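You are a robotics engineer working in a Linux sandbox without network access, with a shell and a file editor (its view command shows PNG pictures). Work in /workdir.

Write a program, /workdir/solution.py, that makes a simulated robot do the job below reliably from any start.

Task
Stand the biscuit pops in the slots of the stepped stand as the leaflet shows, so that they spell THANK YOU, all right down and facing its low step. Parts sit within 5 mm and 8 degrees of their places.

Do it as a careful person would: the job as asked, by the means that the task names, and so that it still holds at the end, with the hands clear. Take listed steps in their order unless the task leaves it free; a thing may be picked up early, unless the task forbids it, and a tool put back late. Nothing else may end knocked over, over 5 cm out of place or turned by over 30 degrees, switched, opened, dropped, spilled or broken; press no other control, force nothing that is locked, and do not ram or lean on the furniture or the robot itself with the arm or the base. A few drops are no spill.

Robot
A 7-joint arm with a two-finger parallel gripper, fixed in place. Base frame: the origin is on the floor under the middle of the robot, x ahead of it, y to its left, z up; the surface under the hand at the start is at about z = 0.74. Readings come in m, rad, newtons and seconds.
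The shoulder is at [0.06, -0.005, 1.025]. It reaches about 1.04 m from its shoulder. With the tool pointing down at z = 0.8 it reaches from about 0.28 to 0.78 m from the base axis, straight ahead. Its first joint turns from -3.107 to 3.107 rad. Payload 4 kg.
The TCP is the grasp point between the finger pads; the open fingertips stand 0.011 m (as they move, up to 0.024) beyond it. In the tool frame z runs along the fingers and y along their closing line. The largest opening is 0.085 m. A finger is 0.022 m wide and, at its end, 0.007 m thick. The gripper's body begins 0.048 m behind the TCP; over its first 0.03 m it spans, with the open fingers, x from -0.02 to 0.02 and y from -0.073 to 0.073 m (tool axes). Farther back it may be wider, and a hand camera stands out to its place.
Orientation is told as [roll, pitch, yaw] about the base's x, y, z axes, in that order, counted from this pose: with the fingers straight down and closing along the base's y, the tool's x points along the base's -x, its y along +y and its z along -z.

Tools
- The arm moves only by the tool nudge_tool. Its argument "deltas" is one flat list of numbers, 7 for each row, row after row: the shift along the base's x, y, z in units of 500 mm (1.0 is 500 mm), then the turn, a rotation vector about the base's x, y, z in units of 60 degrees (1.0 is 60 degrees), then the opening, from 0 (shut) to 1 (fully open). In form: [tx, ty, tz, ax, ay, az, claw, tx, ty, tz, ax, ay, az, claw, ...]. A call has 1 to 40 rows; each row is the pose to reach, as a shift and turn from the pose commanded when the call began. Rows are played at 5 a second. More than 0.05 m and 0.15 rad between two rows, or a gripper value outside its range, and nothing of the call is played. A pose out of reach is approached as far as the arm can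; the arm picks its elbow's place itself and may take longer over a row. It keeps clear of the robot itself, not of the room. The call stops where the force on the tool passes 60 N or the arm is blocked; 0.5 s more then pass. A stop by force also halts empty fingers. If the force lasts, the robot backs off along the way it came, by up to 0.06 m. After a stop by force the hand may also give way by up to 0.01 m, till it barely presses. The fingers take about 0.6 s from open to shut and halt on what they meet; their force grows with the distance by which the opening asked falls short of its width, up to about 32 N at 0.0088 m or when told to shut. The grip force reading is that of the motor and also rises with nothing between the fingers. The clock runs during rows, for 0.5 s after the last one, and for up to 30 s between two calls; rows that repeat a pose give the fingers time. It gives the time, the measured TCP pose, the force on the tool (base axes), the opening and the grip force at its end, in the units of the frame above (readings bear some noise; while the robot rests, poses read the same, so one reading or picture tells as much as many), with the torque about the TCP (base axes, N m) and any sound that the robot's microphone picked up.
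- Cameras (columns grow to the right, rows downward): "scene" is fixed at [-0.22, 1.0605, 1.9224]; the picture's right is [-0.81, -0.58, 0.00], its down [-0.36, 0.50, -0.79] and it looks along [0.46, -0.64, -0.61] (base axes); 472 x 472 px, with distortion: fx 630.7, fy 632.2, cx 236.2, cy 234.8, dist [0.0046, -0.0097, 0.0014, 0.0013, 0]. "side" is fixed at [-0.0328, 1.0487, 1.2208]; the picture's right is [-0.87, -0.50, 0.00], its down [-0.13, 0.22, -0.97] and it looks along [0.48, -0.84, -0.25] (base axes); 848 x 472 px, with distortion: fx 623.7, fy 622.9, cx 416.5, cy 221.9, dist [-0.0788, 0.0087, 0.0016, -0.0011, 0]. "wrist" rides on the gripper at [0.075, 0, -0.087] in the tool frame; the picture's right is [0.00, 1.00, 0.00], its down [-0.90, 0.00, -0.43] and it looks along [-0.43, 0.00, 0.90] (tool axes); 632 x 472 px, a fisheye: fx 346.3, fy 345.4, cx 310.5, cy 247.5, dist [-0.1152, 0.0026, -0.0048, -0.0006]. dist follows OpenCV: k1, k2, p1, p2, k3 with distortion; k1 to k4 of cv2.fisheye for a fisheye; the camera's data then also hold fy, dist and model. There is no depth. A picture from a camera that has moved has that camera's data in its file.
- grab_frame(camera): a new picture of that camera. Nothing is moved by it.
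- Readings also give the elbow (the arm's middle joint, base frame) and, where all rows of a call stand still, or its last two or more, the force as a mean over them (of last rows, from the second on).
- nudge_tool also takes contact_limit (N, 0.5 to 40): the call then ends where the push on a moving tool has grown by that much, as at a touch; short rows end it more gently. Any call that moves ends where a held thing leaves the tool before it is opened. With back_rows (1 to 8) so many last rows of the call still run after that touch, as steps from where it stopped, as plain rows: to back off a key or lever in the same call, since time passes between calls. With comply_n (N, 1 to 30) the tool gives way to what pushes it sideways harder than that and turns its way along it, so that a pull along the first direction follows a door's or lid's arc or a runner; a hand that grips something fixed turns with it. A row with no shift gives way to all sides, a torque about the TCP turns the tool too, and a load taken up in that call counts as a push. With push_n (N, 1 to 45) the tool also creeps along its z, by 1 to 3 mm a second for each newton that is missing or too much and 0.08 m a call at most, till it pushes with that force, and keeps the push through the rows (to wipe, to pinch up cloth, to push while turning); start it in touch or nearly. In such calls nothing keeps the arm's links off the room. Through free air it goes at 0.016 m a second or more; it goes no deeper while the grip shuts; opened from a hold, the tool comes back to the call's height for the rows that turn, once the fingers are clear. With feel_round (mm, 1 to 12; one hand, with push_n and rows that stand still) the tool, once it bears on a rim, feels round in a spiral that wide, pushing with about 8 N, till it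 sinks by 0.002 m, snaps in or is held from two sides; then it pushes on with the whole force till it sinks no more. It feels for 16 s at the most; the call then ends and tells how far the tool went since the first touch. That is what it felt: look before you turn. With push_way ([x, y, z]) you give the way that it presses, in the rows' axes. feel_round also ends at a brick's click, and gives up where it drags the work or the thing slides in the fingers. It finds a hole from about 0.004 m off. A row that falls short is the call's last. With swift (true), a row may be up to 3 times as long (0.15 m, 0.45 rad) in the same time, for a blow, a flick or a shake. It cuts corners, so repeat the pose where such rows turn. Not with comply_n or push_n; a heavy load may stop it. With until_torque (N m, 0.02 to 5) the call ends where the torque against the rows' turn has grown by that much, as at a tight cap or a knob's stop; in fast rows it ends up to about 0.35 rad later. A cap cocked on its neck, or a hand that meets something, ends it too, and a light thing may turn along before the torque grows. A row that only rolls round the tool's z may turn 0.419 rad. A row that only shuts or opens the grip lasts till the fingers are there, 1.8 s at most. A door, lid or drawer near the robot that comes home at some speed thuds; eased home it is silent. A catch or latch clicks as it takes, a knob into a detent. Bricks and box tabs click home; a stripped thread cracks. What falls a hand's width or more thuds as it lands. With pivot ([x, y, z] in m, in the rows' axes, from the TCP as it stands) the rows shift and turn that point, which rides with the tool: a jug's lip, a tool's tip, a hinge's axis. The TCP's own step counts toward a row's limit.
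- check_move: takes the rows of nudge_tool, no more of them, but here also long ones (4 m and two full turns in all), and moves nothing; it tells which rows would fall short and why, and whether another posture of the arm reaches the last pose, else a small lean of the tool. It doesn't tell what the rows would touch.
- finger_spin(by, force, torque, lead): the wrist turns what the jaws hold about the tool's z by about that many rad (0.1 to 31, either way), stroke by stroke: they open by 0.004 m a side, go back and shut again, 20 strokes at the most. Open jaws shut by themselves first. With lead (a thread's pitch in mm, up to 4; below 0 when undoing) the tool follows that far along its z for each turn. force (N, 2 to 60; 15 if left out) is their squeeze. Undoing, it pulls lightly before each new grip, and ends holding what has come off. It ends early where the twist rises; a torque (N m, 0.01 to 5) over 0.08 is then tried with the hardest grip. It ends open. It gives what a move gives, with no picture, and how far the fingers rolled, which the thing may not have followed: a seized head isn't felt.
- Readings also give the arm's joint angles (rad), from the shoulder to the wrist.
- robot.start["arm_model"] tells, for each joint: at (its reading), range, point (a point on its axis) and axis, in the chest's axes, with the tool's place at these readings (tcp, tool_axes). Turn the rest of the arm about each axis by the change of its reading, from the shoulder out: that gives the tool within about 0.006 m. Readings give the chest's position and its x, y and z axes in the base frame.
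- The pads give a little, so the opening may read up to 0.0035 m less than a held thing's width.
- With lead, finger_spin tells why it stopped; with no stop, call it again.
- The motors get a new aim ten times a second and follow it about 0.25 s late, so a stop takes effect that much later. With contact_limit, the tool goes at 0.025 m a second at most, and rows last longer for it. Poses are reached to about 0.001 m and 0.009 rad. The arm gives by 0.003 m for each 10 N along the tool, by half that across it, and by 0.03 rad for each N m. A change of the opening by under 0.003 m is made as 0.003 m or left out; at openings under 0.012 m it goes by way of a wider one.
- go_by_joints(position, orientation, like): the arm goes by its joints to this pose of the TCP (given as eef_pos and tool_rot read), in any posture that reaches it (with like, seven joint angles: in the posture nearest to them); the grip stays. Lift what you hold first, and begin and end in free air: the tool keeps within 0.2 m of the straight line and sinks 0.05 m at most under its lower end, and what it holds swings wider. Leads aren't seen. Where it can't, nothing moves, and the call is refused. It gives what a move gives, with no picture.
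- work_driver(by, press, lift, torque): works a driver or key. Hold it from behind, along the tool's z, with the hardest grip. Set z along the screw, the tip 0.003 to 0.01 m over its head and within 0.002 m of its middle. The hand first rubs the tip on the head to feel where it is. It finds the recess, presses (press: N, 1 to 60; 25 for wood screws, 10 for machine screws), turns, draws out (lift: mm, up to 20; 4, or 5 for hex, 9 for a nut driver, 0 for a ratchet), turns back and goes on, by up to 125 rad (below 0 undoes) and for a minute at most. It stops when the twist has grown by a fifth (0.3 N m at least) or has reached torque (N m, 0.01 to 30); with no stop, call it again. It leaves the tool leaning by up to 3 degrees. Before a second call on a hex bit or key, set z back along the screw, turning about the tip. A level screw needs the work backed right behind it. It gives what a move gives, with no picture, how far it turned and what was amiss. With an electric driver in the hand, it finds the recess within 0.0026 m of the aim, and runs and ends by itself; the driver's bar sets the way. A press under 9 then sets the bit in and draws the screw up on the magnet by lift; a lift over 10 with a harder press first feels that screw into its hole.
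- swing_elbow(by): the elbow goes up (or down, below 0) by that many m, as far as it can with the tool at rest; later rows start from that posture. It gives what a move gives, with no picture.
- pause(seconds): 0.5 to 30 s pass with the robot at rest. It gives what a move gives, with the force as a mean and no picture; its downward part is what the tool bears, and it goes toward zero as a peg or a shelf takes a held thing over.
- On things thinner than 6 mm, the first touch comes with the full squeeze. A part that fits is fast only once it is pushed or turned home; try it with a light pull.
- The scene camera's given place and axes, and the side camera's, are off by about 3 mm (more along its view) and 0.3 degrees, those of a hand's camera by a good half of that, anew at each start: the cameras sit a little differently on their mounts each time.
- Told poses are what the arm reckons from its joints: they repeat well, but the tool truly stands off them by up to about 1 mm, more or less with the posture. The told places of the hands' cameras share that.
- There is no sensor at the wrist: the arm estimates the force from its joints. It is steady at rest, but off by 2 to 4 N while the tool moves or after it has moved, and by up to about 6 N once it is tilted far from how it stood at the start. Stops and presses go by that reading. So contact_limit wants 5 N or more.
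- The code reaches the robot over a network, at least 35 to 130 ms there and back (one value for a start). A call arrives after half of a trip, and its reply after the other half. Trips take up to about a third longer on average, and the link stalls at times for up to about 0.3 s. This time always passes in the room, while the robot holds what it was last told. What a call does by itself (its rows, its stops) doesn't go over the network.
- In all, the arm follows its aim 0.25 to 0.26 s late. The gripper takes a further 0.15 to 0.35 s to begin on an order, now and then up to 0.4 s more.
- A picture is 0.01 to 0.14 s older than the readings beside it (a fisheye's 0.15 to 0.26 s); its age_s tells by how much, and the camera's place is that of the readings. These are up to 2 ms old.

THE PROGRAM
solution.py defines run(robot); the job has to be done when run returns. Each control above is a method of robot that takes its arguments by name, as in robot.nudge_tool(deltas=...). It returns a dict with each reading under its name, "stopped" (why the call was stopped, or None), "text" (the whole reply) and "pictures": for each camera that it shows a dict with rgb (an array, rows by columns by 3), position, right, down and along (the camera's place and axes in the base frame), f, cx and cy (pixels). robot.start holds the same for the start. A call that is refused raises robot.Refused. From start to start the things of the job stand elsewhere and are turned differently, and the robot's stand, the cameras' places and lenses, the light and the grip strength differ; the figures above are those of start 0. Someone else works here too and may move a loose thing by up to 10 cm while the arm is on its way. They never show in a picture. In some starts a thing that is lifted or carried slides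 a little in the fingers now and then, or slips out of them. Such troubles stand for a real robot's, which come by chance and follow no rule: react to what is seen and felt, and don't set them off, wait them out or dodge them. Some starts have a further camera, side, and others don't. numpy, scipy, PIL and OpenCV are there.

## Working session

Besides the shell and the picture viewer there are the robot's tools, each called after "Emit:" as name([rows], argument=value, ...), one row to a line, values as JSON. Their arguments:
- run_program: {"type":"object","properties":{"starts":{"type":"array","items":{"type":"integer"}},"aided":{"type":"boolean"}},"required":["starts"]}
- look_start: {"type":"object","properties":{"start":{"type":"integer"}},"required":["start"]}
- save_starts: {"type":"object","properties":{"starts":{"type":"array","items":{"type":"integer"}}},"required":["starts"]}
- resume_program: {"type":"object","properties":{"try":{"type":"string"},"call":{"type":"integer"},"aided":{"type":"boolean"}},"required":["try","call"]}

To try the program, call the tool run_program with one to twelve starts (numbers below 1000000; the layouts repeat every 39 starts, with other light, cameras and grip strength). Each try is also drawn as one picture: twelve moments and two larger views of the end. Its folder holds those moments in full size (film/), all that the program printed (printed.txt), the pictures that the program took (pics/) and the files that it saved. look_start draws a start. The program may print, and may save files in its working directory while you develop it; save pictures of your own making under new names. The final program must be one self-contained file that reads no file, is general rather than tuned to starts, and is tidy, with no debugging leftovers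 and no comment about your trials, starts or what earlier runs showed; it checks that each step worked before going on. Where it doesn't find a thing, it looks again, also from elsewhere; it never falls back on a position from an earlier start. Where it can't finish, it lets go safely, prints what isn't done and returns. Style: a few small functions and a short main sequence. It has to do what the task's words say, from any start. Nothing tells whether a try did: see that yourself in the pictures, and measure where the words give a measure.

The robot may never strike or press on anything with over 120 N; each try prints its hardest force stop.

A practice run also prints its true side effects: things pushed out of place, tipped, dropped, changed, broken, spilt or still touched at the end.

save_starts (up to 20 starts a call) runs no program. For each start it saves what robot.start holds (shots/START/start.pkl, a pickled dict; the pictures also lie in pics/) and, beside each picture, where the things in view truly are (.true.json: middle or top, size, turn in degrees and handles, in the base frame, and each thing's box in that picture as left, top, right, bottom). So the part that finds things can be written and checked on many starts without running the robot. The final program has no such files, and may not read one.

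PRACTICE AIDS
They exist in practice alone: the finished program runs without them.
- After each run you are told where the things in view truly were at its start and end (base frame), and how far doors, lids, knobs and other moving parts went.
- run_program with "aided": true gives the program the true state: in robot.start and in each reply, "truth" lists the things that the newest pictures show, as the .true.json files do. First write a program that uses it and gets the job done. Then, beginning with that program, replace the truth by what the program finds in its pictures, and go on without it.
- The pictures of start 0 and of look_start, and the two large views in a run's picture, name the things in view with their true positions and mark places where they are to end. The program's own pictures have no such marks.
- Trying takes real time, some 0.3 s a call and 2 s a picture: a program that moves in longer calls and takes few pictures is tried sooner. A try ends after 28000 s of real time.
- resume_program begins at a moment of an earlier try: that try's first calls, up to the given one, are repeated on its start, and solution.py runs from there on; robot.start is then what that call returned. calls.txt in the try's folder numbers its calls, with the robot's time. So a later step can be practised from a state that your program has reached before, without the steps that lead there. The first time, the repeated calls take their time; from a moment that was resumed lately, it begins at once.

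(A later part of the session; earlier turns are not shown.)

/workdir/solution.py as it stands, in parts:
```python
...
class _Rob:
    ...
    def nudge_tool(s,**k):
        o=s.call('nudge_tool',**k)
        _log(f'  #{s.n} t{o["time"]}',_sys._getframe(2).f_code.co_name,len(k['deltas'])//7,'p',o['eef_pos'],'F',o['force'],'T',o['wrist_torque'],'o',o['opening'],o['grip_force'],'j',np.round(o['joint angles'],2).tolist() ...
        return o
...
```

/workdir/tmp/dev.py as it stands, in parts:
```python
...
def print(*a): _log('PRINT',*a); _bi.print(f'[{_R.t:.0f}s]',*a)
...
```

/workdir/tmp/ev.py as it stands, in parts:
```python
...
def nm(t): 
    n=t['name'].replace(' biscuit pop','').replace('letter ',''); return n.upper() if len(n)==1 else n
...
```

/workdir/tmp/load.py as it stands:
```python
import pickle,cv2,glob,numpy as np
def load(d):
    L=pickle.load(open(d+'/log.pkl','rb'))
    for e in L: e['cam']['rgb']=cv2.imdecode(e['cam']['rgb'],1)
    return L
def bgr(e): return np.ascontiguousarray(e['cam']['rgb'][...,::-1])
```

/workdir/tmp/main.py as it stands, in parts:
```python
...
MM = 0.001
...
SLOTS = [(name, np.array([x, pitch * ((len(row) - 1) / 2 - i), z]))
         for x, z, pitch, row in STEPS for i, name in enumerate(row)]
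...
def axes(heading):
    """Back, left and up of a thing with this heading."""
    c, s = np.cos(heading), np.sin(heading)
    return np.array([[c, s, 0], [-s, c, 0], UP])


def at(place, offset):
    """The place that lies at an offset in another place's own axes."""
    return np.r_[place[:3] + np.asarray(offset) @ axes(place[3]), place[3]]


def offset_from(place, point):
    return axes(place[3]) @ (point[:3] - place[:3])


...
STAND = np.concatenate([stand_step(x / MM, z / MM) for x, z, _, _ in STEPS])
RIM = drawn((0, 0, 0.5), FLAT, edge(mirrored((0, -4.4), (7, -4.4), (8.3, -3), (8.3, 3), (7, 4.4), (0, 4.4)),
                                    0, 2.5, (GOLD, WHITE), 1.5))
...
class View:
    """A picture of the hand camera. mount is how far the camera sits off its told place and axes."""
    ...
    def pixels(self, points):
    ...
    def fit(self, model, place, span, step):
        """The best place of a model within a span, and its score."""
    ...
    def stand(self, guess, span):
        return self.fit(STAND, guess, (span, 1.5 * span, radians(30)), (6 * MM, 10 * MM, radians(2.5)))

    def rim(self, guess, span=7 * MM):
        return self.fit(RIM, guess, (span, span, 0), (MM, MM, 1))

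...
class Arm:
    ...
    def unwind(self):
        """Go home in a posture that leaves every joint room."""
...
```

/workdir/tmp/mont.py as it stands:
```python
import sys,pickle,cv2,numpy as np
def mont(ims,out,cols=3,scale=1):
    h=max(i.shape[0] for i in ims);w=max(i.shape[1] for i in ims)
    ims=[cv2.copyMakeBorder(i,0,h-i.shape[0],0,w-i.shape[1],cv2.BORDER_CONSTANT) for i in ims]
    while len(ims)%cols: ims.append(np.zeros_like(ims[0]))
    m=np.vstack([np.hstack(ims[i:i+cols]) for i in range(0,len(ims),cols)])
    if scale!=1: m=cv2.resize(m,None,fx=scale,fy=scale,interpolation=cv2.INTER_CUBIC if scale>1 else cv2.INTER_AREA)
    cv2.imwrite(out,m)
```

Emit:
run_program(starts=[4,26,101,102,103,104], aided=true)

```text
start 4: the program ran to its end; ended at 767 s after 385 calls; force stops 0; side effects: none; picture: runs/011_start4/film.png
truly, at the start (base frame, m): stepped stand middle [0.601, 0.098, 0.795], turned -95.0 degrees; teddy biscuit pop middle [0.631, 0.42, 0.794], turned -89.0 degrees; flower biscuit pop middle [0.652, -0.267, 0.793], turned -90.0 degrees; teddy biscuit pop middle [0.575, -0.18, 0.794], turned -90.0 degrees; letter t biscuit pop middle [0.554, 0.389, 0.794], turned -89.0 degrees; letter h biscuit pop middle [0.632, 0.304, 0.794], turned -89.0 degrees; letter a biscuit pop middle [0.651, -0.151, 0.794], turned -90.0 degrees; letter n biscuit pop middle [0.575, -0.238, 0.794], turned -90.0 degrees; letter k biscuit pop middle [0.629, 0.478, 0.794], turned -89.0 degrees; heart biscuit pop middle [0.555, 0.447, 0.793], turned -89.0 degrees; letter y biscuit pop middle [0.575, -0.122, 0.794], turned -90.0 degrees; letter o biscuit pop middle [0.631, 0.362, 0.794], turned -89.0 degrees; letter u biscuit pop middle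 [0.555, 0.331, 0.794], turned -89.0 degrees; heart biscuit pop middle [0.651, -0.209, 0.793], turned -90.0 degrees; waiting block middle [0.616, -0.195, 0.754], turned -90.0 degrees
truly, at the end (base frame, m): stepped stand middle [0.601, 0.098, 0.795], turned -95.0 degrees; teddy biscuit pop middle [0.64, 0.014, 0.876], turned -95.0 degrees; flower biscuit pop middle [0.649, 0.095, 0.875], turned -95.0 degrees; teddy biscuit pop middle [0.656, 0.174, 0.876], turned -95.0 degrees; letter t biscuit pop middle [0.608, 0.206, 0.836], turned -95.0 degrees; letter h biscuit pop middle [0.602, 0.154, 0.836], turned -96.0 degrees; letter a biscuit pop middle [0.598, 0.098, 0.836], turned -95.0 degrees; letter n biscuit pop middle [0.595, 0.047, 0.836], turned -95.0 degrees; letter k biscuit pop middle [0.589, -0.012, 0.836], turned -95.0 degrees; heart biscuit pop middle [0.538, -0.004, 0.795], turned -95.0 degrees; letter y biscuit pop middle [0.575, -0.122, 0.794], turned -90.0 degrees; letter o biscuit pop middle [0.547, 0.104, 0.796], turned -95.0 degrees; letter u biscuit pop middle [0.542, 0.05, 0.796], turned -95.0 degrees; heart biscuit pop middle [0.558, 0.211, 0.795], turned -95.0 degrees; waiting block middle [0.616, -0.195, 0.754], turned -90.0 degrees
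[338s] Y: the slot is not in sight
[401s] Y: the slot is not in sight
[464s] Y: the slot is not in sight
[629s] Y: the slot is not in sight
[761s] Not in place: Y

start 26: the program ran to its end; ended at 457 s after 248 calls; force stops 0; side effects: none; picture: runs/011_start26/film.png
truly, at the start (base frame, m): stepped stand middle [0.592, 0.047, 0.795], turned -90.0 degrees; teddy biscuit pop middle [0.651, 0.357, 0.794], turned -91.0 degrees; flower biscuit pop middle [0.638, -0.313, 0.793], turned -81.0 degrees; teddy biscuit pop middle [0.549, -0.24, 0.794], turned -81.0 degrees; letter t biscuit pop middle [0.574, 0.328, 0.794], turned -91.0 degrees; letter h biscuit pop middle [0.649, 0.241, 0.794], turned -91.0 degrees; letter a biscuit pop middle [0.619, -0.199, 0.794], turned -81.0 degrees; letter n biscuit pop middle [0.558, -0.297, 0.794], turned -81.0 degrees; letter k biscuit pop middle [0.651, 0.415, 0.794], turned -91.0 degrees; heart biscuit pop middle [0.576, 0.386, 0.793], turned -91.0 degrees; letter y biscuit pop middle [0.539, -0.183, 0.794], turned -81.0 degrees; letter o biscuit pop middle [0.65, 0.299, 0.794], turned -91.0 degrees; letter u biscuit pop middle [0.574, 0.27, 0.794], turned -91.0 degrees; heart biscuit pop middle [0.629, -0.256, 0.793], turned -81.0 degrees; waiting block middle [0.592, -0.247, 0.754], turned -81.0 degrees; pop display leaflet middle [0.836, 0.075, 0.873], turned -91.0 degrees
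truly, at the end (base frame, m): stepped stand middle [0.592, 0.047, 0.795], turned -90.0 degrees; teddy biscuit pop middle [0.639, -0.032, 0.876], turned -90.0 degrees; flower biscuit pop middle [0.641, 0.049, 0.875], turned -90.0 degrees; teddy biscuit pop middle [0.64, 0.127, 0.876], turned -90.0 degrees; letter t biscuit pop middle [0.589, 0.156, 0.836], turned -90.0 degrees; letter h biscuit pop middle [0.591, 0.104, 0.836], turned -90.0 degrees; letter a biscuit pop middle [0.588, 0.047, 0.836], turned -90.0 degrees; letter n biscuit pop middle [0.588, -0.007, 0.836], turned -90.0 degrees; letter k biscuit pop middle [0.59, -0.063, 0.836], turned -90.0 degrees; heart biscuit pop middle [0.539, -0.06, 0.795], turned -90.0 degrees; letter y biscuit pop middle [0.539, 0.104, 0.796], turned -90.0 degrees; letter o biscuit pop middle [0.539, 0.046, 0.796], turned -90.0 degrees; letter u biscuit pop middle [0.538, -0.006, 0.796], turned -90.0 degrees; heart biscuit pop middle [0.541, 0.155, 0.795], turned -91.0 degrees; waiting block middle [0.592, -0.247, 0.754], turned -81.0 degrees
[450s] All pops stand in their slots.

start 101: the program ran to its end; ended at 476 s after 271 calls; force stops 0; side effects: none; picture: runs/011_start101/film.png
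truly, at the start (base frame, m): stepped stand middle [0.586, 0.048, 0.795], turned -95.0 degrees; teddy biscuit pop middle [0.632, 0.367, 0.794], turned -82.0 degrees; flower biscuit pop middle [0.652, -0.317, 0.793], turned -90.0 degrees; teddy biscuit pop middle [0.575, -0.23, 0.794], turned -90.0 degrees; letter t biscuit pop middle [0.559, 0.329, 0.794], turned -82.0 degrees; letter h biscuit pop middle [0.646, 0.252, 0.794], turned -82.0 degrees; letter a biscuit pop middle [0.651, -0.201, 0.794], turned -90.0 degrees; letter n biscuit pop middle [0.575, -0.288, 0.794], turned -90.0 degrees; letter k biscuit pop middle [0.623, 0.425, 0.794], turned -82.0 degrees; heart biscuit pop middle [0.552, 0.386, 0.793], turned -82.0 degrees; letter y biscuit pop middle [0.575, -0.172, 0.794], turned -90.0 degrees; letter o biscuit pop middle [0.638, 0.31, 0.794], turned -82.0 degrees; letter u biscuit pop middle [0.567, 0.271, 0.794], turned -82.0 degrees; heart biscuit pop middle [0.652, -0.259, 0.793], turned -90.0 degrees; drying block middle [0.6, 0.334, 0.754], turned -82.0 degrees
truly, at the end (base frame, m): stepped stand middle [0.586, 0.048, 0.795], turned -95.0 degrees; teddy biscuit pop middle [0.626, -0.036, 0.876], turned -95.0 degrees; flower biscuit pop middle [0.633, 0.044, 0.875], turned -95.0 degrees; teddy biscuit pop middle [0.64, 0.123, 0.876], turned -95.0 degrees; letter t biscuit pop middle [0.591, 0.156, 0.836], turned -95.0 degrees; letter h biscuit pop middle [0.587, 0.104, 0.836], turned -95.0 degrees; letter a biscuit pop middle [0.582, 0.048, 0.836], turned -95.0 degrees; letter n biscuit pop middle [0.577, -0.006, 0.836], turned -95.0 degrees; letter k biscuit pop middle [0.573, -0.06, 0.836], turned -95.0 degrees; heart biscuit pop middle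 [0.525, -0.056, 0.795], turned -95.0 degrees; letter y biscuit pop middle [0.537, 0.108, 0.796], turned -95.0 degrees; letter o biscuit pop middle [0.532, 0.053, 0.796], turned -95.0 degrees; letter u biscuit pop middle [0.528, -0.001, 0.796], turned -95.0 degrees; heart biscuit pop middle [0.543, 0.161, 0.795], turned -95.0 degrees
[469s] All pops stand in their slots.

start 102: the program ran to its end; ended at 478 s after 265 calls; force stops 0; side effects: none; picture: runs/011_start102/film.png
truly, at the start (base frame, m): stepped stand middle [0.664, -0.006, 0.795], turned -79.0 degrees; teddy biscuit pop middle [0.671, 0.315, 0.794], turned -97.0 degrees; flower biscuit pop middle [0.708, -0.363, 0.793], turned -75.0 degrees; teddy biscuit pop middle [0.612, -0.298, 0.794], turned -75.0 degrees; letter t biscuit pop middle [0.591, 0.296, 0.794], turned -97.0 degrees; letter h biscuit pop middle [0.656, 0.2, 0.794], turned -97.0 degrees; letter a biscuit pop middle [0.677, -0.251, 0.794], turned -75.0 degrees; letter n biscuit pop middle [0.626, -0.355, 0.794], turned -75.0 degrees; letter k biscuit pop middle [0.676, 0.373, 0.794], turned -97.0 degrees; heart biscuit pop middle [0.598, 0.353, 0.793], turned -97.0 degrees; letter y biscuit pop middle [0.596, -0.243, 0.794], turned -75.0 degrees; letter o biscuit pop middle [0.663, 0.258, 0.794], turned -97.0 degrees; letter u biscuit pop middle [0.584, 0.238, 0.794], turned -97.0 degrees; heart biscuit pop middle [0.693, -0.307, 0.793], turned -75.0 degrees; drying block middle [0.632, 0.291, 0.754], turned -97.0 degrees
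truly, at the end (base frame, m): stepped stand middle [0.664, -0.006, 0.795], turned -79.0 degrees; teddy biscuit pop middle [0.726, -0.075, 0.876], turned -79.0 degrees; flower biscuit pop middle [0.71, 0.004, 0.875], turned -79.0 degrees; teddy biscuit pop middle [0.695, 0.082, 0.876], turned -79.0 degrees; letter t biscuit pop middle [0.639, 0.1, 0.836], turned -79.0 degrees; letter h biscuit pop middle [0.65, 0.047, 0.836], turned -79.0 degrees; letter a biscuit pop middle [0.662, -0.003, 0.836], turned -79.0 degrees; letter n biscuit pop middle [0.67, -0.057, 0.836], turned -79.0 degrees; letter k biscuit pop middle [0.684, -0.114, 0.836], turned -79.0 degrees; heart biscuit pop middle [0.633, -0.121, 0.795], turned -79.0 degrees; letter y biscuit pop middle [0.601, 0.036, 0.796], turned -79.0 degrees; letter o biscuit pop middle [0.611, -0.016, 0.796], turned -79.0 degrees; letter u biscuit pop middle [0.623, -0.069, 0.796], turned -79.0 degrees; heart biscuit pop middle [0.591, 0.092, 0.795], turned -79.0 degrees
[472s] All pops stand in their slots.

start 103: the program ran to its end; ended at 486 s after 271 calls; force stops 0; side effects: none; picture: runs/011_start103/film.png
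truly, at the start (base frame, m): stepped stand middle [0.654, 0.001, 0.795], turned -97.0 degrees; teddy biscuit pop middle [0.701, 0.314, 0.794], turned -90.0 degrees; flower biscuit pop middle [0.692, -0.367, 0.793], turned -84.0 degrees; teddy biscuit pop middle [0.608, -0.288, 0.794], turned -84.0 degrees; letter t biscuit pop middle [0.625, 0.285, 0.794], turned -90.0 degrees; letter h biscuit pop middle [0.701, 0.198, 0.794], turned -90.0 degrees; letter a biscuit pop middle [0.68, -0.252, 0.794], turned -84.0 degrees; letter n biscuit pop middle [0.613, -0.346, 0.794], turned -84.0 degrees; letter k biscuit pop middle [0.701, 0.372, 0.794], turned -90.0 degrees; heart biscuit pop middle [0.625, 0.343, 0.793], turned -90.0 degrees; letter y biscuit pop middle [0.601, -0.231, 0.794], turned -84.0 degrees; letter o biscuit pop middle [0.701, 0.256, 0.794], turned -90.0 degrees; letter u biscuit pop middle [0.625, 0.227, 0.794], turned -90.0 degrees; heart biscuit pop middle [0.687, -0.309, 0.793], turned -84.0 degrees; drying block middle [0.666, 0.285, 0.754], turned -90.0 degrees
truly, at the end (base frame, m): stepped stand middle [0.654, 0.001, 0.795], turned -97.0 degrees; teddy biscuit pop middle [0.691, -0.084, 0.876], turned -97.0 degrees; flower biscuit pop middle [0.701, -0.004, 0.875], turned -97.0 degrees; teddy biscuit pop middle [0.71, 0.075, 0.876], turned -97.0 degrees; letter t biscuit pop middle [0.663, 0.109, 0.836], turned -97.0 degrees; letter h biscuit pop middle [0.657, 0.055, 0.836], turned -97.0 degrees; letter a biscuit pop middle [0.652, 0.004, 0.836], turned -97.0 degrees; letter n biscuit pop middle [0.647, -0.053, 0.836], turned -97.0 degrees; letter k biscuit pop middle [0.639, -0.105, 0.836], turned -97.0 degrees; heart biscuit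 pop middle [0.589, -0.101, 0.795], turned -97.0 degrees; letter y biscuit pop middle [0.607, 0.064, 0.796], turned -97.0 degrees; letter o biscuit pop middle [0.601, 0.008, 0.796], turned -97.0 degrees; letter u biscuit pop middle [0.594, -0.046, 0.796], turned -97.0 degrees; heart biscuit pop middle [0.614, 0.117, 0.795], turned -97.0 degrees
[479s] All pops stand in their slots.

start 104: the program ran to its end; ended at 675 s after 313 calls; force stops 0; side effects: none; picture: runs/011_start104/film.png
truly, at the start (base frame, m): stepped stand middle [0.592, 0.048, 0.795], turned -90.0 degrees; teddy biscuit pop middle [0.651, 0.357, 0.794], turned -91.0 degrees; flower biscuit pop middle [0.638, -0.313, 0.793], turned -81.0 degrees; teddy biscuit pop middle [0.549, -0.239, 0.794], turned -81.0 degrees; letter t biscuit pop middle [0.574, 0.329, 0.794], turned -91.0 degrees; letter h biscuit pop middle [0.649, 0.241, 0.794], turned -91.0 degrees; letter a biscuit pop middle [0.619, -0.199, 0.794], turned -81.0 degrees; letter n biscuit pop middle [0.558, -0.297, 0.794], turned -81.0 degrees; letter k biscuit pop middle [0.651, 0.415, 0.794], turned -91.0 degrees; heart biscuit pop middle [0.576, 0.387, 0.793], turned -91.0 degrees; letter y biscuit pop middle [0.539, -0.182, 0.794], turned -81.0 degrees; letter o biscuit pop middle [0.65, 0.299, 0.794], turned -91.0 degrees; letter u biscuit pop middle [0.574, 0.271, 0.794], turned -91.0 degrees; heart biscuit pop middle [0.629, -0.256, 0.793], turned -81.0 degrees; waiting block middle [0.592, -0.247, 0.754], turned -81.0 degrees
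truly, at the end (base frame, m): stepped stand middle [0.592, 0.048, 0.795], turned -90.0 degrees; teddy biscuit pop middle [0.639, -0.032, 0.876], turned -90.0 degrees; flower biscuit pop middle [0.639, 0.048, 0.875], turned -90.0 degrees; teddy biscuit pop middle [0.64, 0.127, 0.876], turned -90.0 degrees; letter t biscuit pop middle [0.59, 0.156, 0.836], turned -90.0 degrees; letter h biscuit pop middle [0.589, 0.104, 0.836], turned -90.0 degrees; letter a biscuit pop middle [0.591, 0.05, 0.836], turned -90.0 degrees; letter n biscuit pop middle [0.59, -0.004, 0.836], turned -90.0 degrees; letter k biscuit pop middle [0.588, -0.06, 0.836], turned -90.0 degrees; heart biscuit pop middle [0.54, -0.06, 0.795], turned -90.0 degrees; letter y biscuit pop middle [0.539, 0.102, 0.796], turned -90.0 degrees; letter o biscuit pop middle [0.538, 0.048, 0.796], turned -90.0 degrees; letter u biscuit pop middle [0.538, -0.006, 0.796], turned -90.0 degrees; heart biscuit pop middle [0.54, 0.156, 0.795], turned -90.0 degrees; waiting block middle [0.592, -0.247, 0.754], turned -81.0 degrees
[136s] teddy: a pose is out of reach
[315s] teddy: no such pop is in sight
[668s] All pops stand in their slots.
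```

```bash
cd /workdir && grep -n -A3 'look_from find_slot' runs/011_start4/out.txt | grep -i 'RIM\|STAND' | cut -c1-120 | sed -n 17,30p; grep -n -B12 -A3 'out of reach' runs/011_start104/out.txt | cut -c1-400; grep -h TARGET runs/011_*/out.txt | awk '{print $NF}' | sed 's/np.float64(//; s/))//' | sort -n | uniq -c | tr '\n' ';'
```

```text
238-STAND 0.31 [ 0.5999  0.1031  0.     -0.1033] ([0.601, 0.098, 0.795], -5.0)
239-RIM 0.4 [-0.1 -0.2  0. ]
263-STAND 0.36 [ 0.6653  0.0922  0.     -0.1006] ([0.601, 0.098, 0.795], -5.0)
264-RIM 0.39 [-0.1 -0.1  0. ]
270-STAND 0.35 [ 0.5999  0.0994  0.     -0.0954] ([0.601, 0.098, 0.795], -5.0)
271-RIM 0.17 [-2.1  8.3  0. ]
277-STAND 0.44 [ 0.6     0.099   0.     -0.0954] ([0.601, 0.098, 0.795], -5.0)
278-RIM 0.11 [ 1.9 -8.9  0. ]
310-STAND 0.33 [ 0.5989  0.1008  0.     -0.0982] ([0.601, 0.098, 0.795], -5.0)
311-RIM 0.15 [-2.4  3.9  0. ]
317-STAND 0.45 [ 0.5998  0.0959  0.     -0.0927] ([0.601, 0.098, 0.795], -5.0)
318-RIM 0.11 [ 2.3 -8.9  0. ]
324-STAND 0.44 [ 0.6002  0.0996  0.     -0.0954] ([0.601, 0.098, 0.795], -5.0)
325-RIM 0.11 [ 1.8 -8.9  0. ]
89-  #62 t124.5 go 19 p [0.4716, -0.0318, 0.9554] F [0.0, 0.5, 0.6] T [0.11, 0.2, 0.0] o 0.0087 15.7 j [-0.07, 0.34, 0.01, 1.75, 0.0, 1.05, -1.5]  
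90-  #63 PIC 15 look_from find_slot
91-STAND 0.47 [ 0.5918  0.0442  0.     -0.0028] ([0.592, 0.048, 0.795], 0.0)
92-RIM 0.33 [-0.6  0.5  0. ]
93-  #64 t126.8 go 6 p [0.6263, -0.0317, 0.9704] F [0.4, -0.9, -0.4] T [0.26, 0.21, -0.19] o 0.0087 15.9 j [-0.06, 0.67, 0.0, 1.13, 0.0, 1.34, -1.52]  
94-  #65 PIC 16 insert transfer
95-TIP 0.67 [ 0.9 -3.6  0. ] slide 6.0 0 [-0.8 -0.3 42. ]
96-  #66 t127.9 go 2 p [0.6402, -0.0298, 0.9699] F [-0.1, -1.2, 0.3] T [0.19, 0.05, 0.02] o 0.0087 15.3 j [-0.05, 0.71, 0.0, 1.06, -0.0, 1.37, -1.52]  
97-  #67 t132.5 feel 20 p [0.6419, -0.0304, 0.9367] F [-0.2, -0.4, 6.7] T [0.15, 0.16, -0.03] o 0.0087 15.4 j [-0.05, 0.74, 0.01, 1.13, -0.0, 1.28, -1.52]  
98-FEEL insert 5.7
99-  #68 t134.5 fingers 3 p [0.6417, -0.0304, 0.9367] F [0.5, -0.4, -0.2] T [0.15, 0.1, -0.03] o 0.0179 0.0 j [-0.05, 0.73, 0.01, 1.13, -0.0, 1.28, -1.52]  
100-  #69 t136.4 go 6 p [0.5302, -0.031, 0.9594] F [-1.6, 0.5, -0.1] T [-0.02, -0.29, -0.08] o 0.0179 0.1 j [-0.06, 0.46, 0.02, 1.55, -0.0, 1.13, -1.5]  
101:PRINT teddy: a pose is out of reach
102-  #70 t137.6 fingers 3 p [0.5302, -0.031, 0.9592] F [-1.6, 0.5, 0.0] T [-0.02, -0.28, -0.09] o 0.0221 0.0 j [-0.06, 0.46, 0.02, 1.55, -0.0, 1.14, -1.5]  
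103-  #71 t138.8 withdraw 3 p [0.53, -0.031, 0.9946] F [0.6, 0.5, -0.5] T [-0.13, 0.27, -0.05] o 0.0221 0.0 j [-0.06, 0.43, 0.02, 1.48, -0.01, 1.24, -1.5]  
104-  #72 t141.4 withdraw 10 p [0.4199, -0.0003, 1.08] F [1.5, -0.2, 0.7] T [0.1, 0.47, 0.0] o 0.0221 0.1 j [-0.01, 0.12, 0.0, 1.62, -0.01, 1.4, -1.56]  
      1 -1.9;      2 -0.9;      7 -0.7;      5 -0.6;      5 -0.5;     13 -0.4;     12 -0.3;     13 -0.2;      2 0.1;     14 0.2;      1 0.3;      2 0.4;      4 0.5;
```

View /workdir/runs/011_start101/film.png

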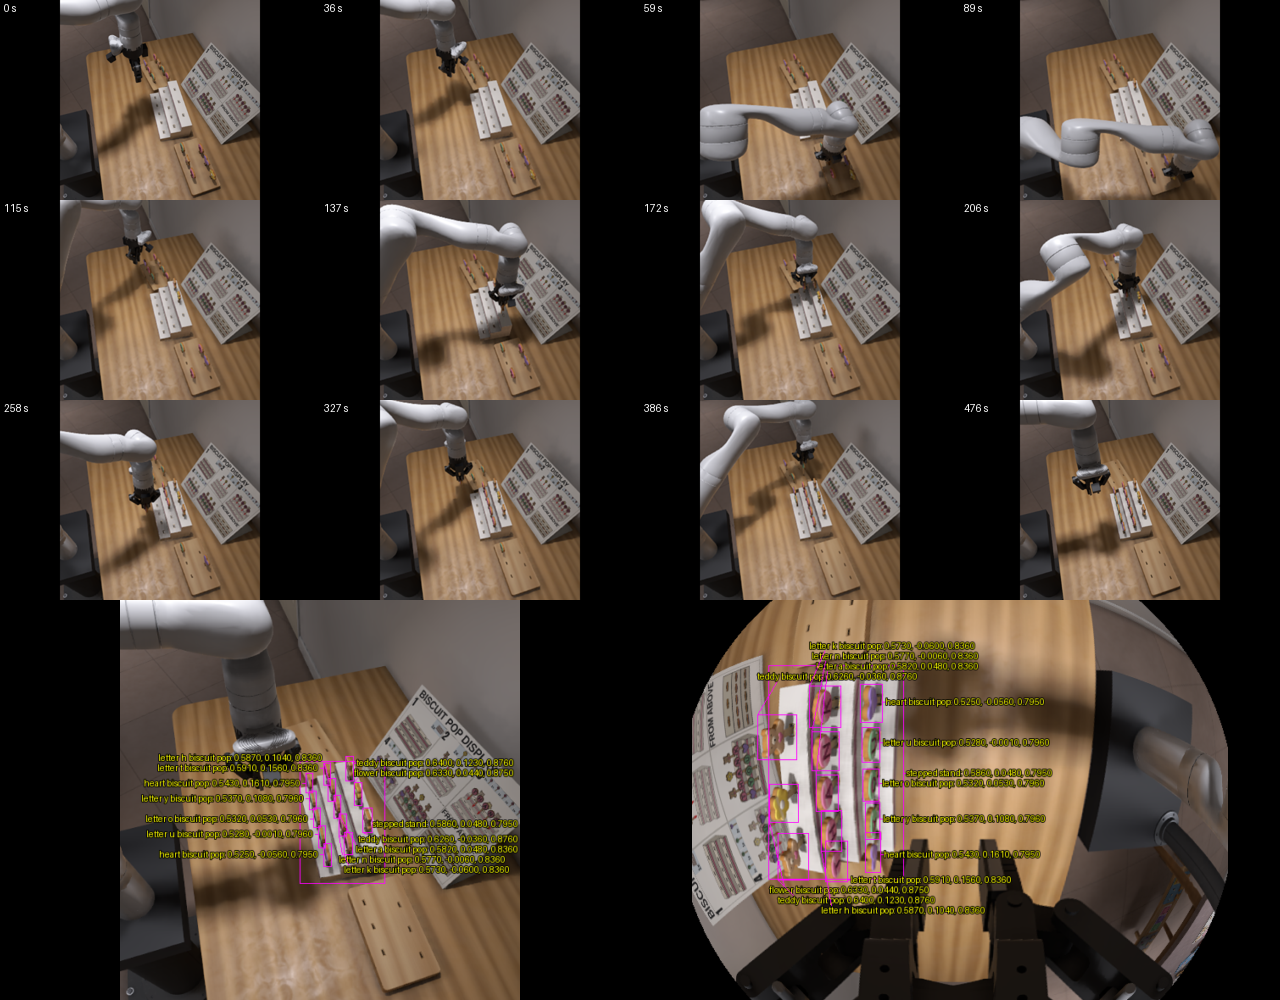

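```bash
cd /workdir/tmp && cat > t4.py <<'E'
from ev import *
from mont import mont
L=load('/workdir/runs/011_start4'); ims=[]
idx=[i for i,e in enumerate(L) if 'find_slot' in e['tag'] and e['tag'].startswith('look_from')]
for i in [idx[8],idx[9],idx[10],idx[11],idx[-3],idx[-1]]:
    e=L[i]; v=View(e['cam'],e['mount']); im=bgr(e)
    print(i,[round(float(v.rim(at(e['stand'],s),3*MM)[1]),2) for _,s in SLOTS])
    for k,(n,s) in enumerate(SLOTS):
        u,w=v.pixels(at(e['stand'],s)[:3]); cv2.circle(im,(int(u),int(w)),2,(0,255,0) if k!=9 else (0,0,255),-1)
    ims.append(im)
mont(ims,'m.png',3)
E
python3 t4.py; grep -A25 '#67' ../runs/011_start104/calls.txt | head -5;  sed -n 66,70p ../runs/011_start104/calls.txt | cut -c1-400
```

```text
38 [0.35, 0.37, 0.07, 0.4, 0.4, 0.42, 0.12, 0.08, 0.4, 0.33, 0.27, 0.05, 0.02]
42 [0.36, 0.33, 0.34, 0.38, 0.45, 0.45, 0.4, 0.11, 0.35, 0.39, 0.33, 0.26, 0.16]
44 [-0.0, 0.0, -0.0, 0.03, 0.03, -0.02, -0.02, 0.05, 0.04, 0.12, 0.0, 0.0, 0.08]
46 [0.0, 0.0, 0.0, 0.14, 0.08, 0.06, 0.0, 0.03, 0.01, 0.01, -0.0, 0.0, 0.12]
83 [0.38, 0.37, 0.39, 0.37, 0.4, 0.48, 0.45, 0.46, 0.43, 0.38, 0.43, 0.46, 0.43]
91 [0.09, 0.37, 0.4, 0.07, 0.14, 0.39, 0.34, 0.46, 0.04, 0.1, 0.4, 0.37, 0.44]
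66 127.9 s nudge_tool
67 132.5 s nudge_tool
68 134.5 s nudge_tool
69 136.4 s nudge_tool
70 137.6 s nudge_tool
```

View /workdir/tmp/m.png

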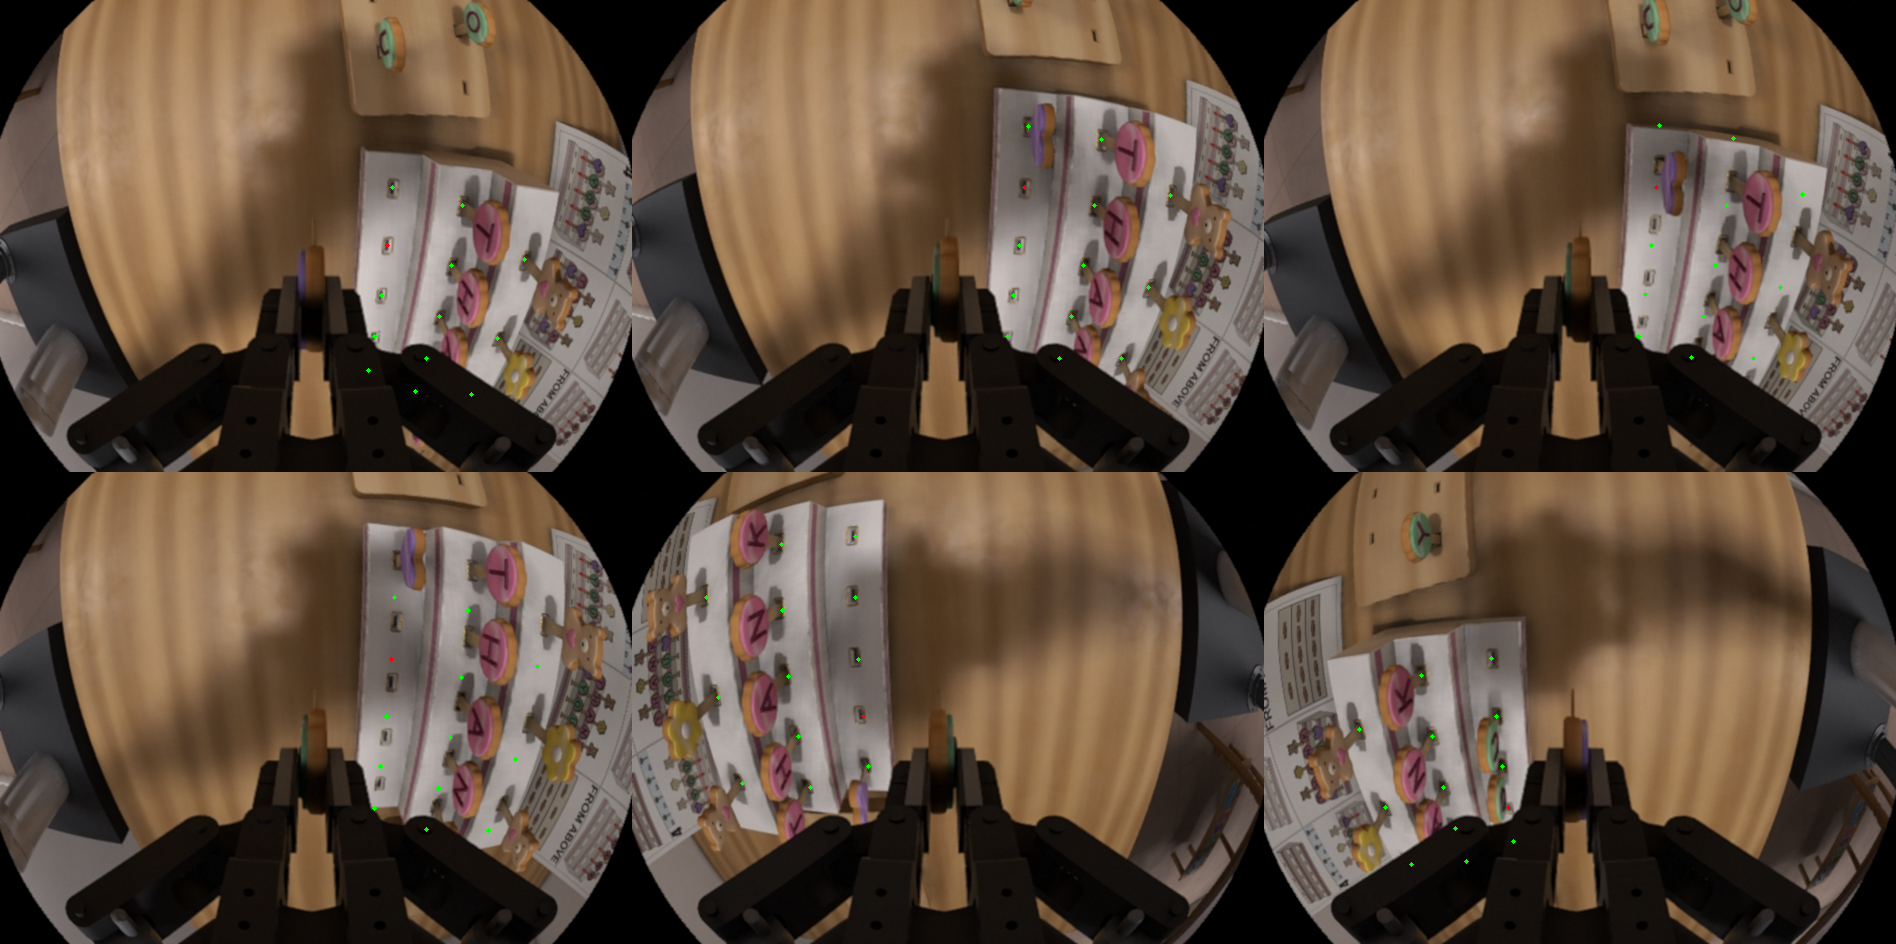

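```bash
cd /workdir/tmp && cat > t5.py <<'E'
from ev import *
from mont import mont
import time
RIMS=np.concatenate([RIM[::2]+np.r_[s,s,0,0,0] for _,s in SLOTS]); print(RIMS.shape,STAND.shape)
rows=[];ims=[]
for r in sorted(glob.glob('/workdir/runs/01[01]*')):
    L=load(r); T=None
    for i,e in enumerate(L):
        for t in e['truth'] or []:
            if 'stand' in t['name']: T=np.r_[t['centre'][:2],0,radians(t['yaw']+90)]
        v=View(e['cam'],e['mount'])
        if e['tag'].startswith('find_stand'):
            p,s=v.stand(np.array([0.62,0,0,0]),0.17)
            q,s2=v.fit(RIMS,p,(8*MM,0.07,radians(2)),(2*MM,2*MM,radians(1)))
            print(r[-12:],i,round(s,2),(offset_from(T,p)*1e3).round(1)[:2],np.degrees(p[3]-T[3]).round(1),'|',round(s2,2),(offset_from(T,q)*1e3).round(1)[:2],np.degrees(q[3]-T[3]).round(1))
            if r.endswith('011_start4') and len(ims)<3:
                im=bgr(e)
                for cols,col in ((slice(0,3),(0,255,0)),(slice(3,6),(255,0,0))):
                    u,w=v.pixels(p[:3]+STAND[:,cols]@axes(p[3]))
                    for a,b in zip(u,w): cv2.circle(im,(int(a),int(b)),1,col,-1)
                ims.append(im)
        elif e['tag'].startswith('look_from find_slot'):
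            q,s=v.fit(RIMS,T,(6*MM,6*MM,radians(2)),(2*MM,2*MM,radians(1)))
            fs=[v.fit(RIMS,at(T,(a,b,0)),(6*MM,6*MM,radians(2)),(2*MM,2*MM,radians(1)))[1] for a,b in ((0.02,0),(0,0.025),(-0.03,0.02),(0.06,0),(0,0.054),(0,-0.054))]
            rows.append((s,*(offset_from(T,q)*1e3)[:2],np.degrees(q[3]-T[3]),*fs))
rows=np.array(rows); print(len(rows)); print(np.percentile(rows,[0,5,50,95,100],axis=0))
mont(ims,'m.png',3)
E
python3 t5.py
```

```text
(208, 9) (126, 9)
/010_start13 0 0.64 [0.8 4.1] -0.5 | 0.23 [1.5 2.8] -0.4
/010_start13 39 0.48 [-2.3  0.6] -0.5 | 0.25 [-0.9  1.3] -0.3
/010_start26 0 0.77 [ 0.7 -1.7] -0.5 | 0.2 [ 2.4 -1.8] -0.4
/010_start26 53 0.74 [-1.  -1.7] -0.3 | 0.21 [ 0.6 -1. ] -0.3
/010_start26 87 0.59 [-0.6 -1.1] -0.6 | 0.34 [ 1.8 -0.7] -0.5
s/010_start3 0 0.8 [ 3.  -0.8] -0.3 | 0.18 [4.3 0. ] -0.1
s/010_start3 78 0.66 [-2.8  1.6] 0.3 | 0.26 [-0.5  1.4] 0.6
s/010_start4 0 0.64 [-2.7 -1.6] -0.5 | 0.14 [-1.9 -1.8] -0.4
s/010_start4 240 0.55 [-0.9  2.2] -0.2 | 0.26 [ 0.8 -0.1] -0.6
011_start101 0 0.77 [-1.   0.2] -0.3 | 0.19 [0.1 0.7] -0.2
011_start102 0 0.82 [-0.3 -1.5] 0.4 | 0.15 [ 1.2 -1.4] 0.4
011_start102 43 0.64 [-1.1  4.3] 0.4 | 0.27 [1.7 1.3] 0.2
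011_start103 0 0.82 [ 1.4 -0.1] 0.3 | 0.15 [ 2.7 -0.2] 0.3
011_start104 0 0.76 [-0.5  0.4] -0.2 | 0.19 [0.5 1. ] -0.3
011_start104 61 0.67 [-1.6 -0.2] -0.2 | 0.3 [ 0.5 -0.3] -0.1
/011_start26 0 0.77 [ 0.7 -1.7] -0.5 | 0.21 [ 2.1 -1.7] -0.3
s/011_start4 0 0.64 [-2.6 -2.3] -0.5 | 0.14 [-2.  -1.6] -0.5
s/011_start4 43 0.4 [-1.8 34.5] -0.3 | 0.27 [0.1 0.3] -0.7
s/011_start4 45 0.4 [ -2.3 -33.4] -0.3 | 0.27 [-0.3  0.4] -0.6
s/011_start4 47 0.39 [-2.2 33.8] -0.3 | 0.28 [-0.1  0.6] -0.7
s/011_start4 51 0.4 [ -2.7 -33.4] -0.3 | 0.28 [-0.4  0.9] -0.7
s/011_start4 53 0.41 [ -2.3 -33.5] -0.5 | 0.28 [-0.1  0.8] -0.7
s/011_start4 55 0.4 [-2.2 33.2] -0.3 | 0.28 [-0.1  0.6] -0.7
s/011_start4 59 0.4 [ -2.3 -33.5] -0.3 | 0.28 [-0.2  0.7] -0.7
s/011_start4 61 0.4 [ -3.1 -33.4] -0.5 | 0.28 [-0.7  0.5] -0.7
s/011_start4 63 0.4 [-1.8 33.2] -0.2 | 0.27 [0.1 1. ] -0.6
s/011_start4 77 0.4 [-2.2 33.2] -0.2 | 0.27 [-0.3  0.3] -0.7
s/011_start4 79 0.4 [-1.8 32.6] -0.2 | 0.27 [0.1 0.6] -0.6
s/011_start4 81 0.53 [-4.1  2.7] -0.3 | 0.27 [-2.4 -0.5] -0.6
157
[[ 0.23 -1.88 -1.13 -0.81  0.02  0.    0.07  0.01  0.11  0.1 ]
 [ 0.26 -1.13 -0.77 -0.56  0.04  0.    0.09  0.03  0.15  0.13]
 [ 0.34  0.    0.24 -0.25  0.07  0.02  0.13  0.06  0.24  0.22]
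 [ 0.44  0.75  0.76  0.44  0.12  0.09  0.16  0.12  0.3   0.29]
 [ 0.48  1.5   1.12  0.5   0.13  0.1   0.18  0.14  0.34  0.31]]
```

View /workdir/tmp/m.png

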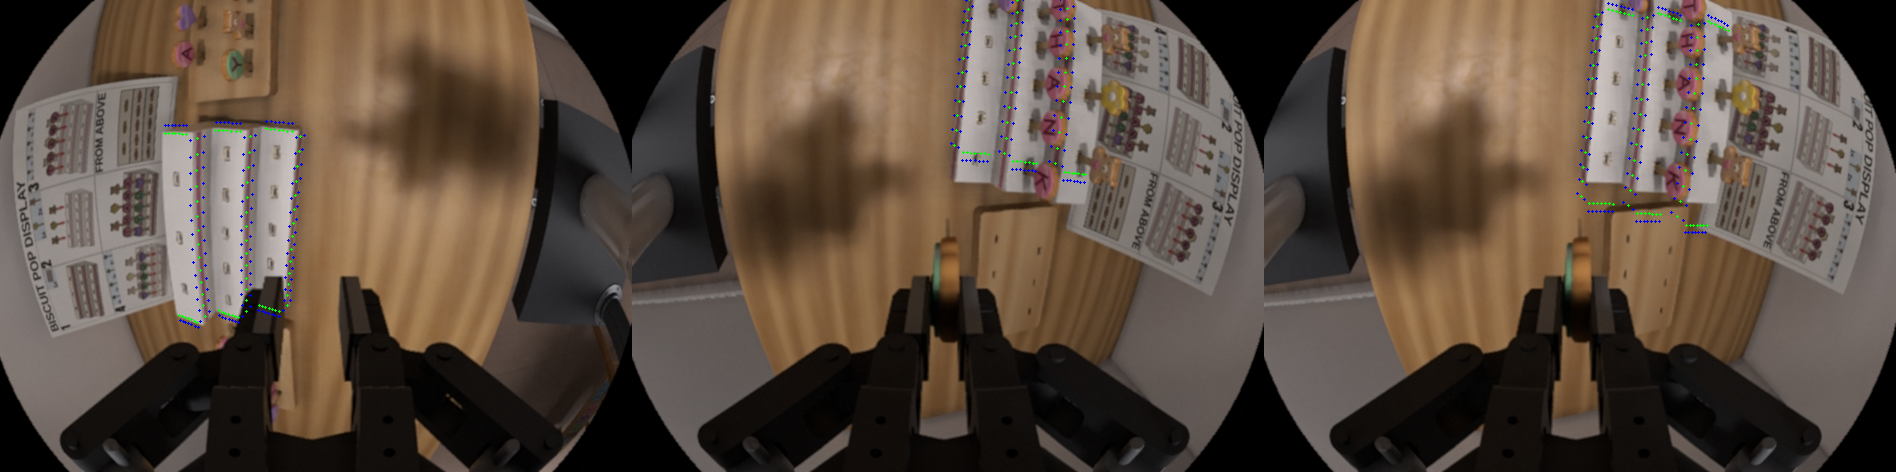

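```bash
cd /workdir && cat > tmp/exp.py <<'E'

def run(robot):
    a=Arm(robot); a.unwind()
    def show(tag):
        t=[l for l in a.state['text'].split('\n') if not l.startswith(('time','tool_rot','wrist_t','joint','elbow','chest','opening','grip_f','truth'))]
        print(tag,'stopped=',a.state['stopped'],'|',' ; '.join(t)[:420], list(a.state.keys()) if tag=='far' else '')
    def raw(rows,**k):
        a.state=robot.nudge_tool(deltas=np.ravel([[*np.array(r)/0.5,0,0,0,0.3] for r in rows]).tolist(),**k)
    raw([[0.04*i,0,0] for i in range(1,13)]); show('far')
    raw([[0,0,0]]); show('zero')
    raw([[-0.04*i,0,0] for i in range(1,4)]+[[-.12,0,0]]); show('back .12')
E
cat tmp/main.py tmp/exp.py > solution.py
```

```text
(no output)
```

Emit:
run_program(starts=[0], aided=true)

```text
start 0: the program ran to its end; ended at 12 s after 4 calls; force stops 0; side effects: none; picture: runs/012_start0/film.png
truly, at the start (base frame, m): stepped stand middle [0.623, -0.017, 0.795], turned -84.0 degrees; teddy biscuit pop middle [0.644, 0.316, 0.794], turned -99.0 degrees; flower biscuit pop middle [0.652, -0.367, 0.793], turned -90.0 degrees; teddy biscuit pop middle [0.576, -0.28, 0.794], turned -90.0 degrees; letter t biscuit pop middle [0.563, 0.3, 0.794], turned -99.0 degrees; letter h biscuit pop middle [0.624, 0.202, 0.794], turned -99.0 degrees; letter a biscuit pop middle [0.651, -0.251, 0.794], turned -90.0 degrees; letter n biscuit pop middle [0.575, -0.338, 0.794], turned -90.0 degrees; letter k biscuit pop middle [0.652, 0.374, 0.794], turned -99.0 degrees; heart biscuit pop middle [0.573, 0.357, 0.793], turned -99.0 degrees; letter y biscuit pop middle [0.575, -0.222, 0.794], turned -90.0 degrees; letter o biscuit pop middle [0.634, 0.259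, 0.794], turned -99.0 degrees; letter u biscuit pop middle [0.554, 0.243, 0.794], turned -99.0 degrees; heart biscuit pop middle [0.652, -0.309, 0.793], turned -90.0 degrees; waiting block middle [0.616, -0.295, 0.754], turned -90.0 degrees
truly, at the end (base frame, m): stepped stand middle [0.623, -0.017, 0.795], turned -84.0 degrees; teddy biscuit pop middle [0.644, 0.316, 0.794], turned -99.0 degrees; flower biscuit pop middle [0.652, -0.367, 0.793], turned -90.0 degrees; teddy biscuit pop middle [0.576, -0.28, 0.794], turned -90.0 degrees; letter t biscuit pop middle [0.563, 0.3, 0.794], turned -99.0 degrees; letter h biscuit pop middle [0.624, 0.202, 0.794], turned -99.0 degrees; letter a biscuit pop middle [0.651, -0.251, 0.794], turned -90.0 degrees; letter n biscuit pop middle [0.575, -0.338, 0.794], turned -90.0 degrees; letter k biscuit pop middle [0.652, 0.374, 0.794], turned -99.0 degrees; heart biscuit pop middle [0.573, 0.357, 0.793], turned -99.0 degrees; letter y biscuit pop middle [0.575, -0.222, 0.794], turned -90.0 degrees; letter o biscuit pop middle [0.634, 0.259, 0.794], turned -99.0 degrees; letter u biscuit pop middle [0.554, 0.243, 0.794], turned -99.0 degrees; heart biscuit pop middle [0.652, -0.309, 0.793], turned -90.0 degrees; pop display leaflet middle [0.852, -0.011, 0.873], turned -83.0 degrees; drying block middle [0.604, 0.293, 0.754], turned -99.0 degrees
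far stopped= None | eef_pos: [0.7019, -0.0004, 1.0787] ; force: [1.3, 1.2, -0.2] ; out of reach, approached as far as the arm can: row 8 (row 8: joint 4, 6 at its end (1 is at the shoulder); short by 0.038 m and 0.017 rad) ['stopped', 'text', 'time', 'eef_pos', 'tool_rot', 'force', 'wrist_torque', 'opening', 'grip_force', 'joint angles', 'elbow', 'out of reach, approached as far as the arm can', "joints allow a turn about the tool's z of", 'chest position', 'chest axes', 'truth', 'pictures']
zero stopped= None | eef_pos: [0.7018, -0.0003, 1.0788] ; force: [1.3, 1.2, -0.1] ; mean force: [1.25, 1.25, -0.14] 
back .12 stopped= None | eef_pos: [0.5816, 0.0002, 1.0786] ; force: [0.9, -0.8, 0.3]
```

```bash
cd /workdir/tmp && cat > fin.py <<'E'
from ev import *
def final(r):
    L=load(r); last={}; T=None
    e=L[-1]
    for e in L[::-1]:
        if sum('pop' in t['name'] and 'leaflet' not in t['name'] for t in e['truth'])>=13: break
    for t in e['truth']:
        if 'stand' in t['name']: T=np.r_[t['centre'][:2],0,radians(t['yaw']+90)]
    T[3]=e['stand'][3]
    out=[]
    for n,s in SLOTS:
        p=at(T,s); c=[t for t in e['truth'] if 'biscuit' in t['name'] and nm(t)==n]
        if not c: continue
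        t=min(c,key=lambda t:norm(np.array(t['centre'])-p[:3]))
        o=offset_from(p,np.array(t['centre']))*1e3
        out.append((n,*o.round(1),t['tilt']))
    return out
if __name__=='__main__':
  for r in sys.argv[1:]:
    print(r[-12:],' '.join(f'{n}({a:.0f},{b:.0f},{t}°)' for n,a,b,c,t in final(r)))
E
python3 fin.py ../runs/011* ../runs/010_start13
```

```text
011_start101 teddy(-3,-0,3°) flower(-3,0,3°) teddy(-3,-0,3°) T(-5,0,3°) H(-4,2,4°) A(-4,-0,3°) N(-4,-1,3°) K(-3,-1,3°) heart(-3,1,2°) Y(-4,1,4°) O(-4,0,3°) U(-3,-0,3°) heart(-1,-1,1°)
011_start102 teddy(-2,0,2°) flower(-3,1,3°) teddy(-3,0,3°) T(-4,1,3°) H(-3,1,3°) A(-1,3,4°) N(-4,3,5°) K(-2,-2,4°) heart(-2,2,4°) Y(-3,-0,3°) O(-4,1,3°) U(-3,0,1°) heart(-3,1,3°)
011_start103 teddy(-3,-0,3°) flower(-3,0,3°) teddy(-3,-0,3°) T(-4,0,3°) H(-3,-0,3°) A(-2,3,4°) N(-1,-0,2°) K(-3,1,0°) heart(-3,3,4°) Y(-4,3,5°) O(-4,1,3°) U(-4,0,3°) heart(-3,-1,3°)
011_start104 teddy(-2,-1,3°) flower(-3,0,3°) teddy(-3,0,3°) T(-2,-0,1°) H(-3,2,5°) A(-1,2,4°) N(-2,2,4°) K(-4,-0,3°) heart(-2,-0,3°) Y(-3,-0,3°) O(-4,-0,3°) U(-4,-0,2°) heart(-2,-0,1°)
/011_start26 teddy(-3,0,3°) flower(-1,2,3°) teddy(-2,1,3°) T(-4,1,3°) H(-1,3,4°) A(-4,-0,3°) N(-4,-0,3°) K(-1,-2,4°) heart(-2,-0,0°) Y(-3,3,4°) O(-3,-1,2°) U(-4,1,3°) heart(-2,1,3°)
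s/011_start4 teddy(-2,1,2°) flower(-2,2,2°) teddy(-3,-0,3°) T(-3,0,0°) H(-4,2,4°) A(-3,-0,2°) N(-1,3,4°) K(-2,-3,4°) heart(-3,0,3°) Y(44,-276,3°) O(-4,1,3°) U(-4,1,2°) heart(-3,1,3°)
/010_start13 teddy(-2,-1,1°) flower(-2,2,4°) teddy(-2,1,3°) T(-3,0,3°) H(-1,1,3°) A(-3,-1,2°) N(-1,2,4°) K(-3,0,3°) heart(-1,2,4°) Y(-4,2,5°) O(-3,-2,4°) U(-3,-1,2°) heart(-2,-1,3°)
```

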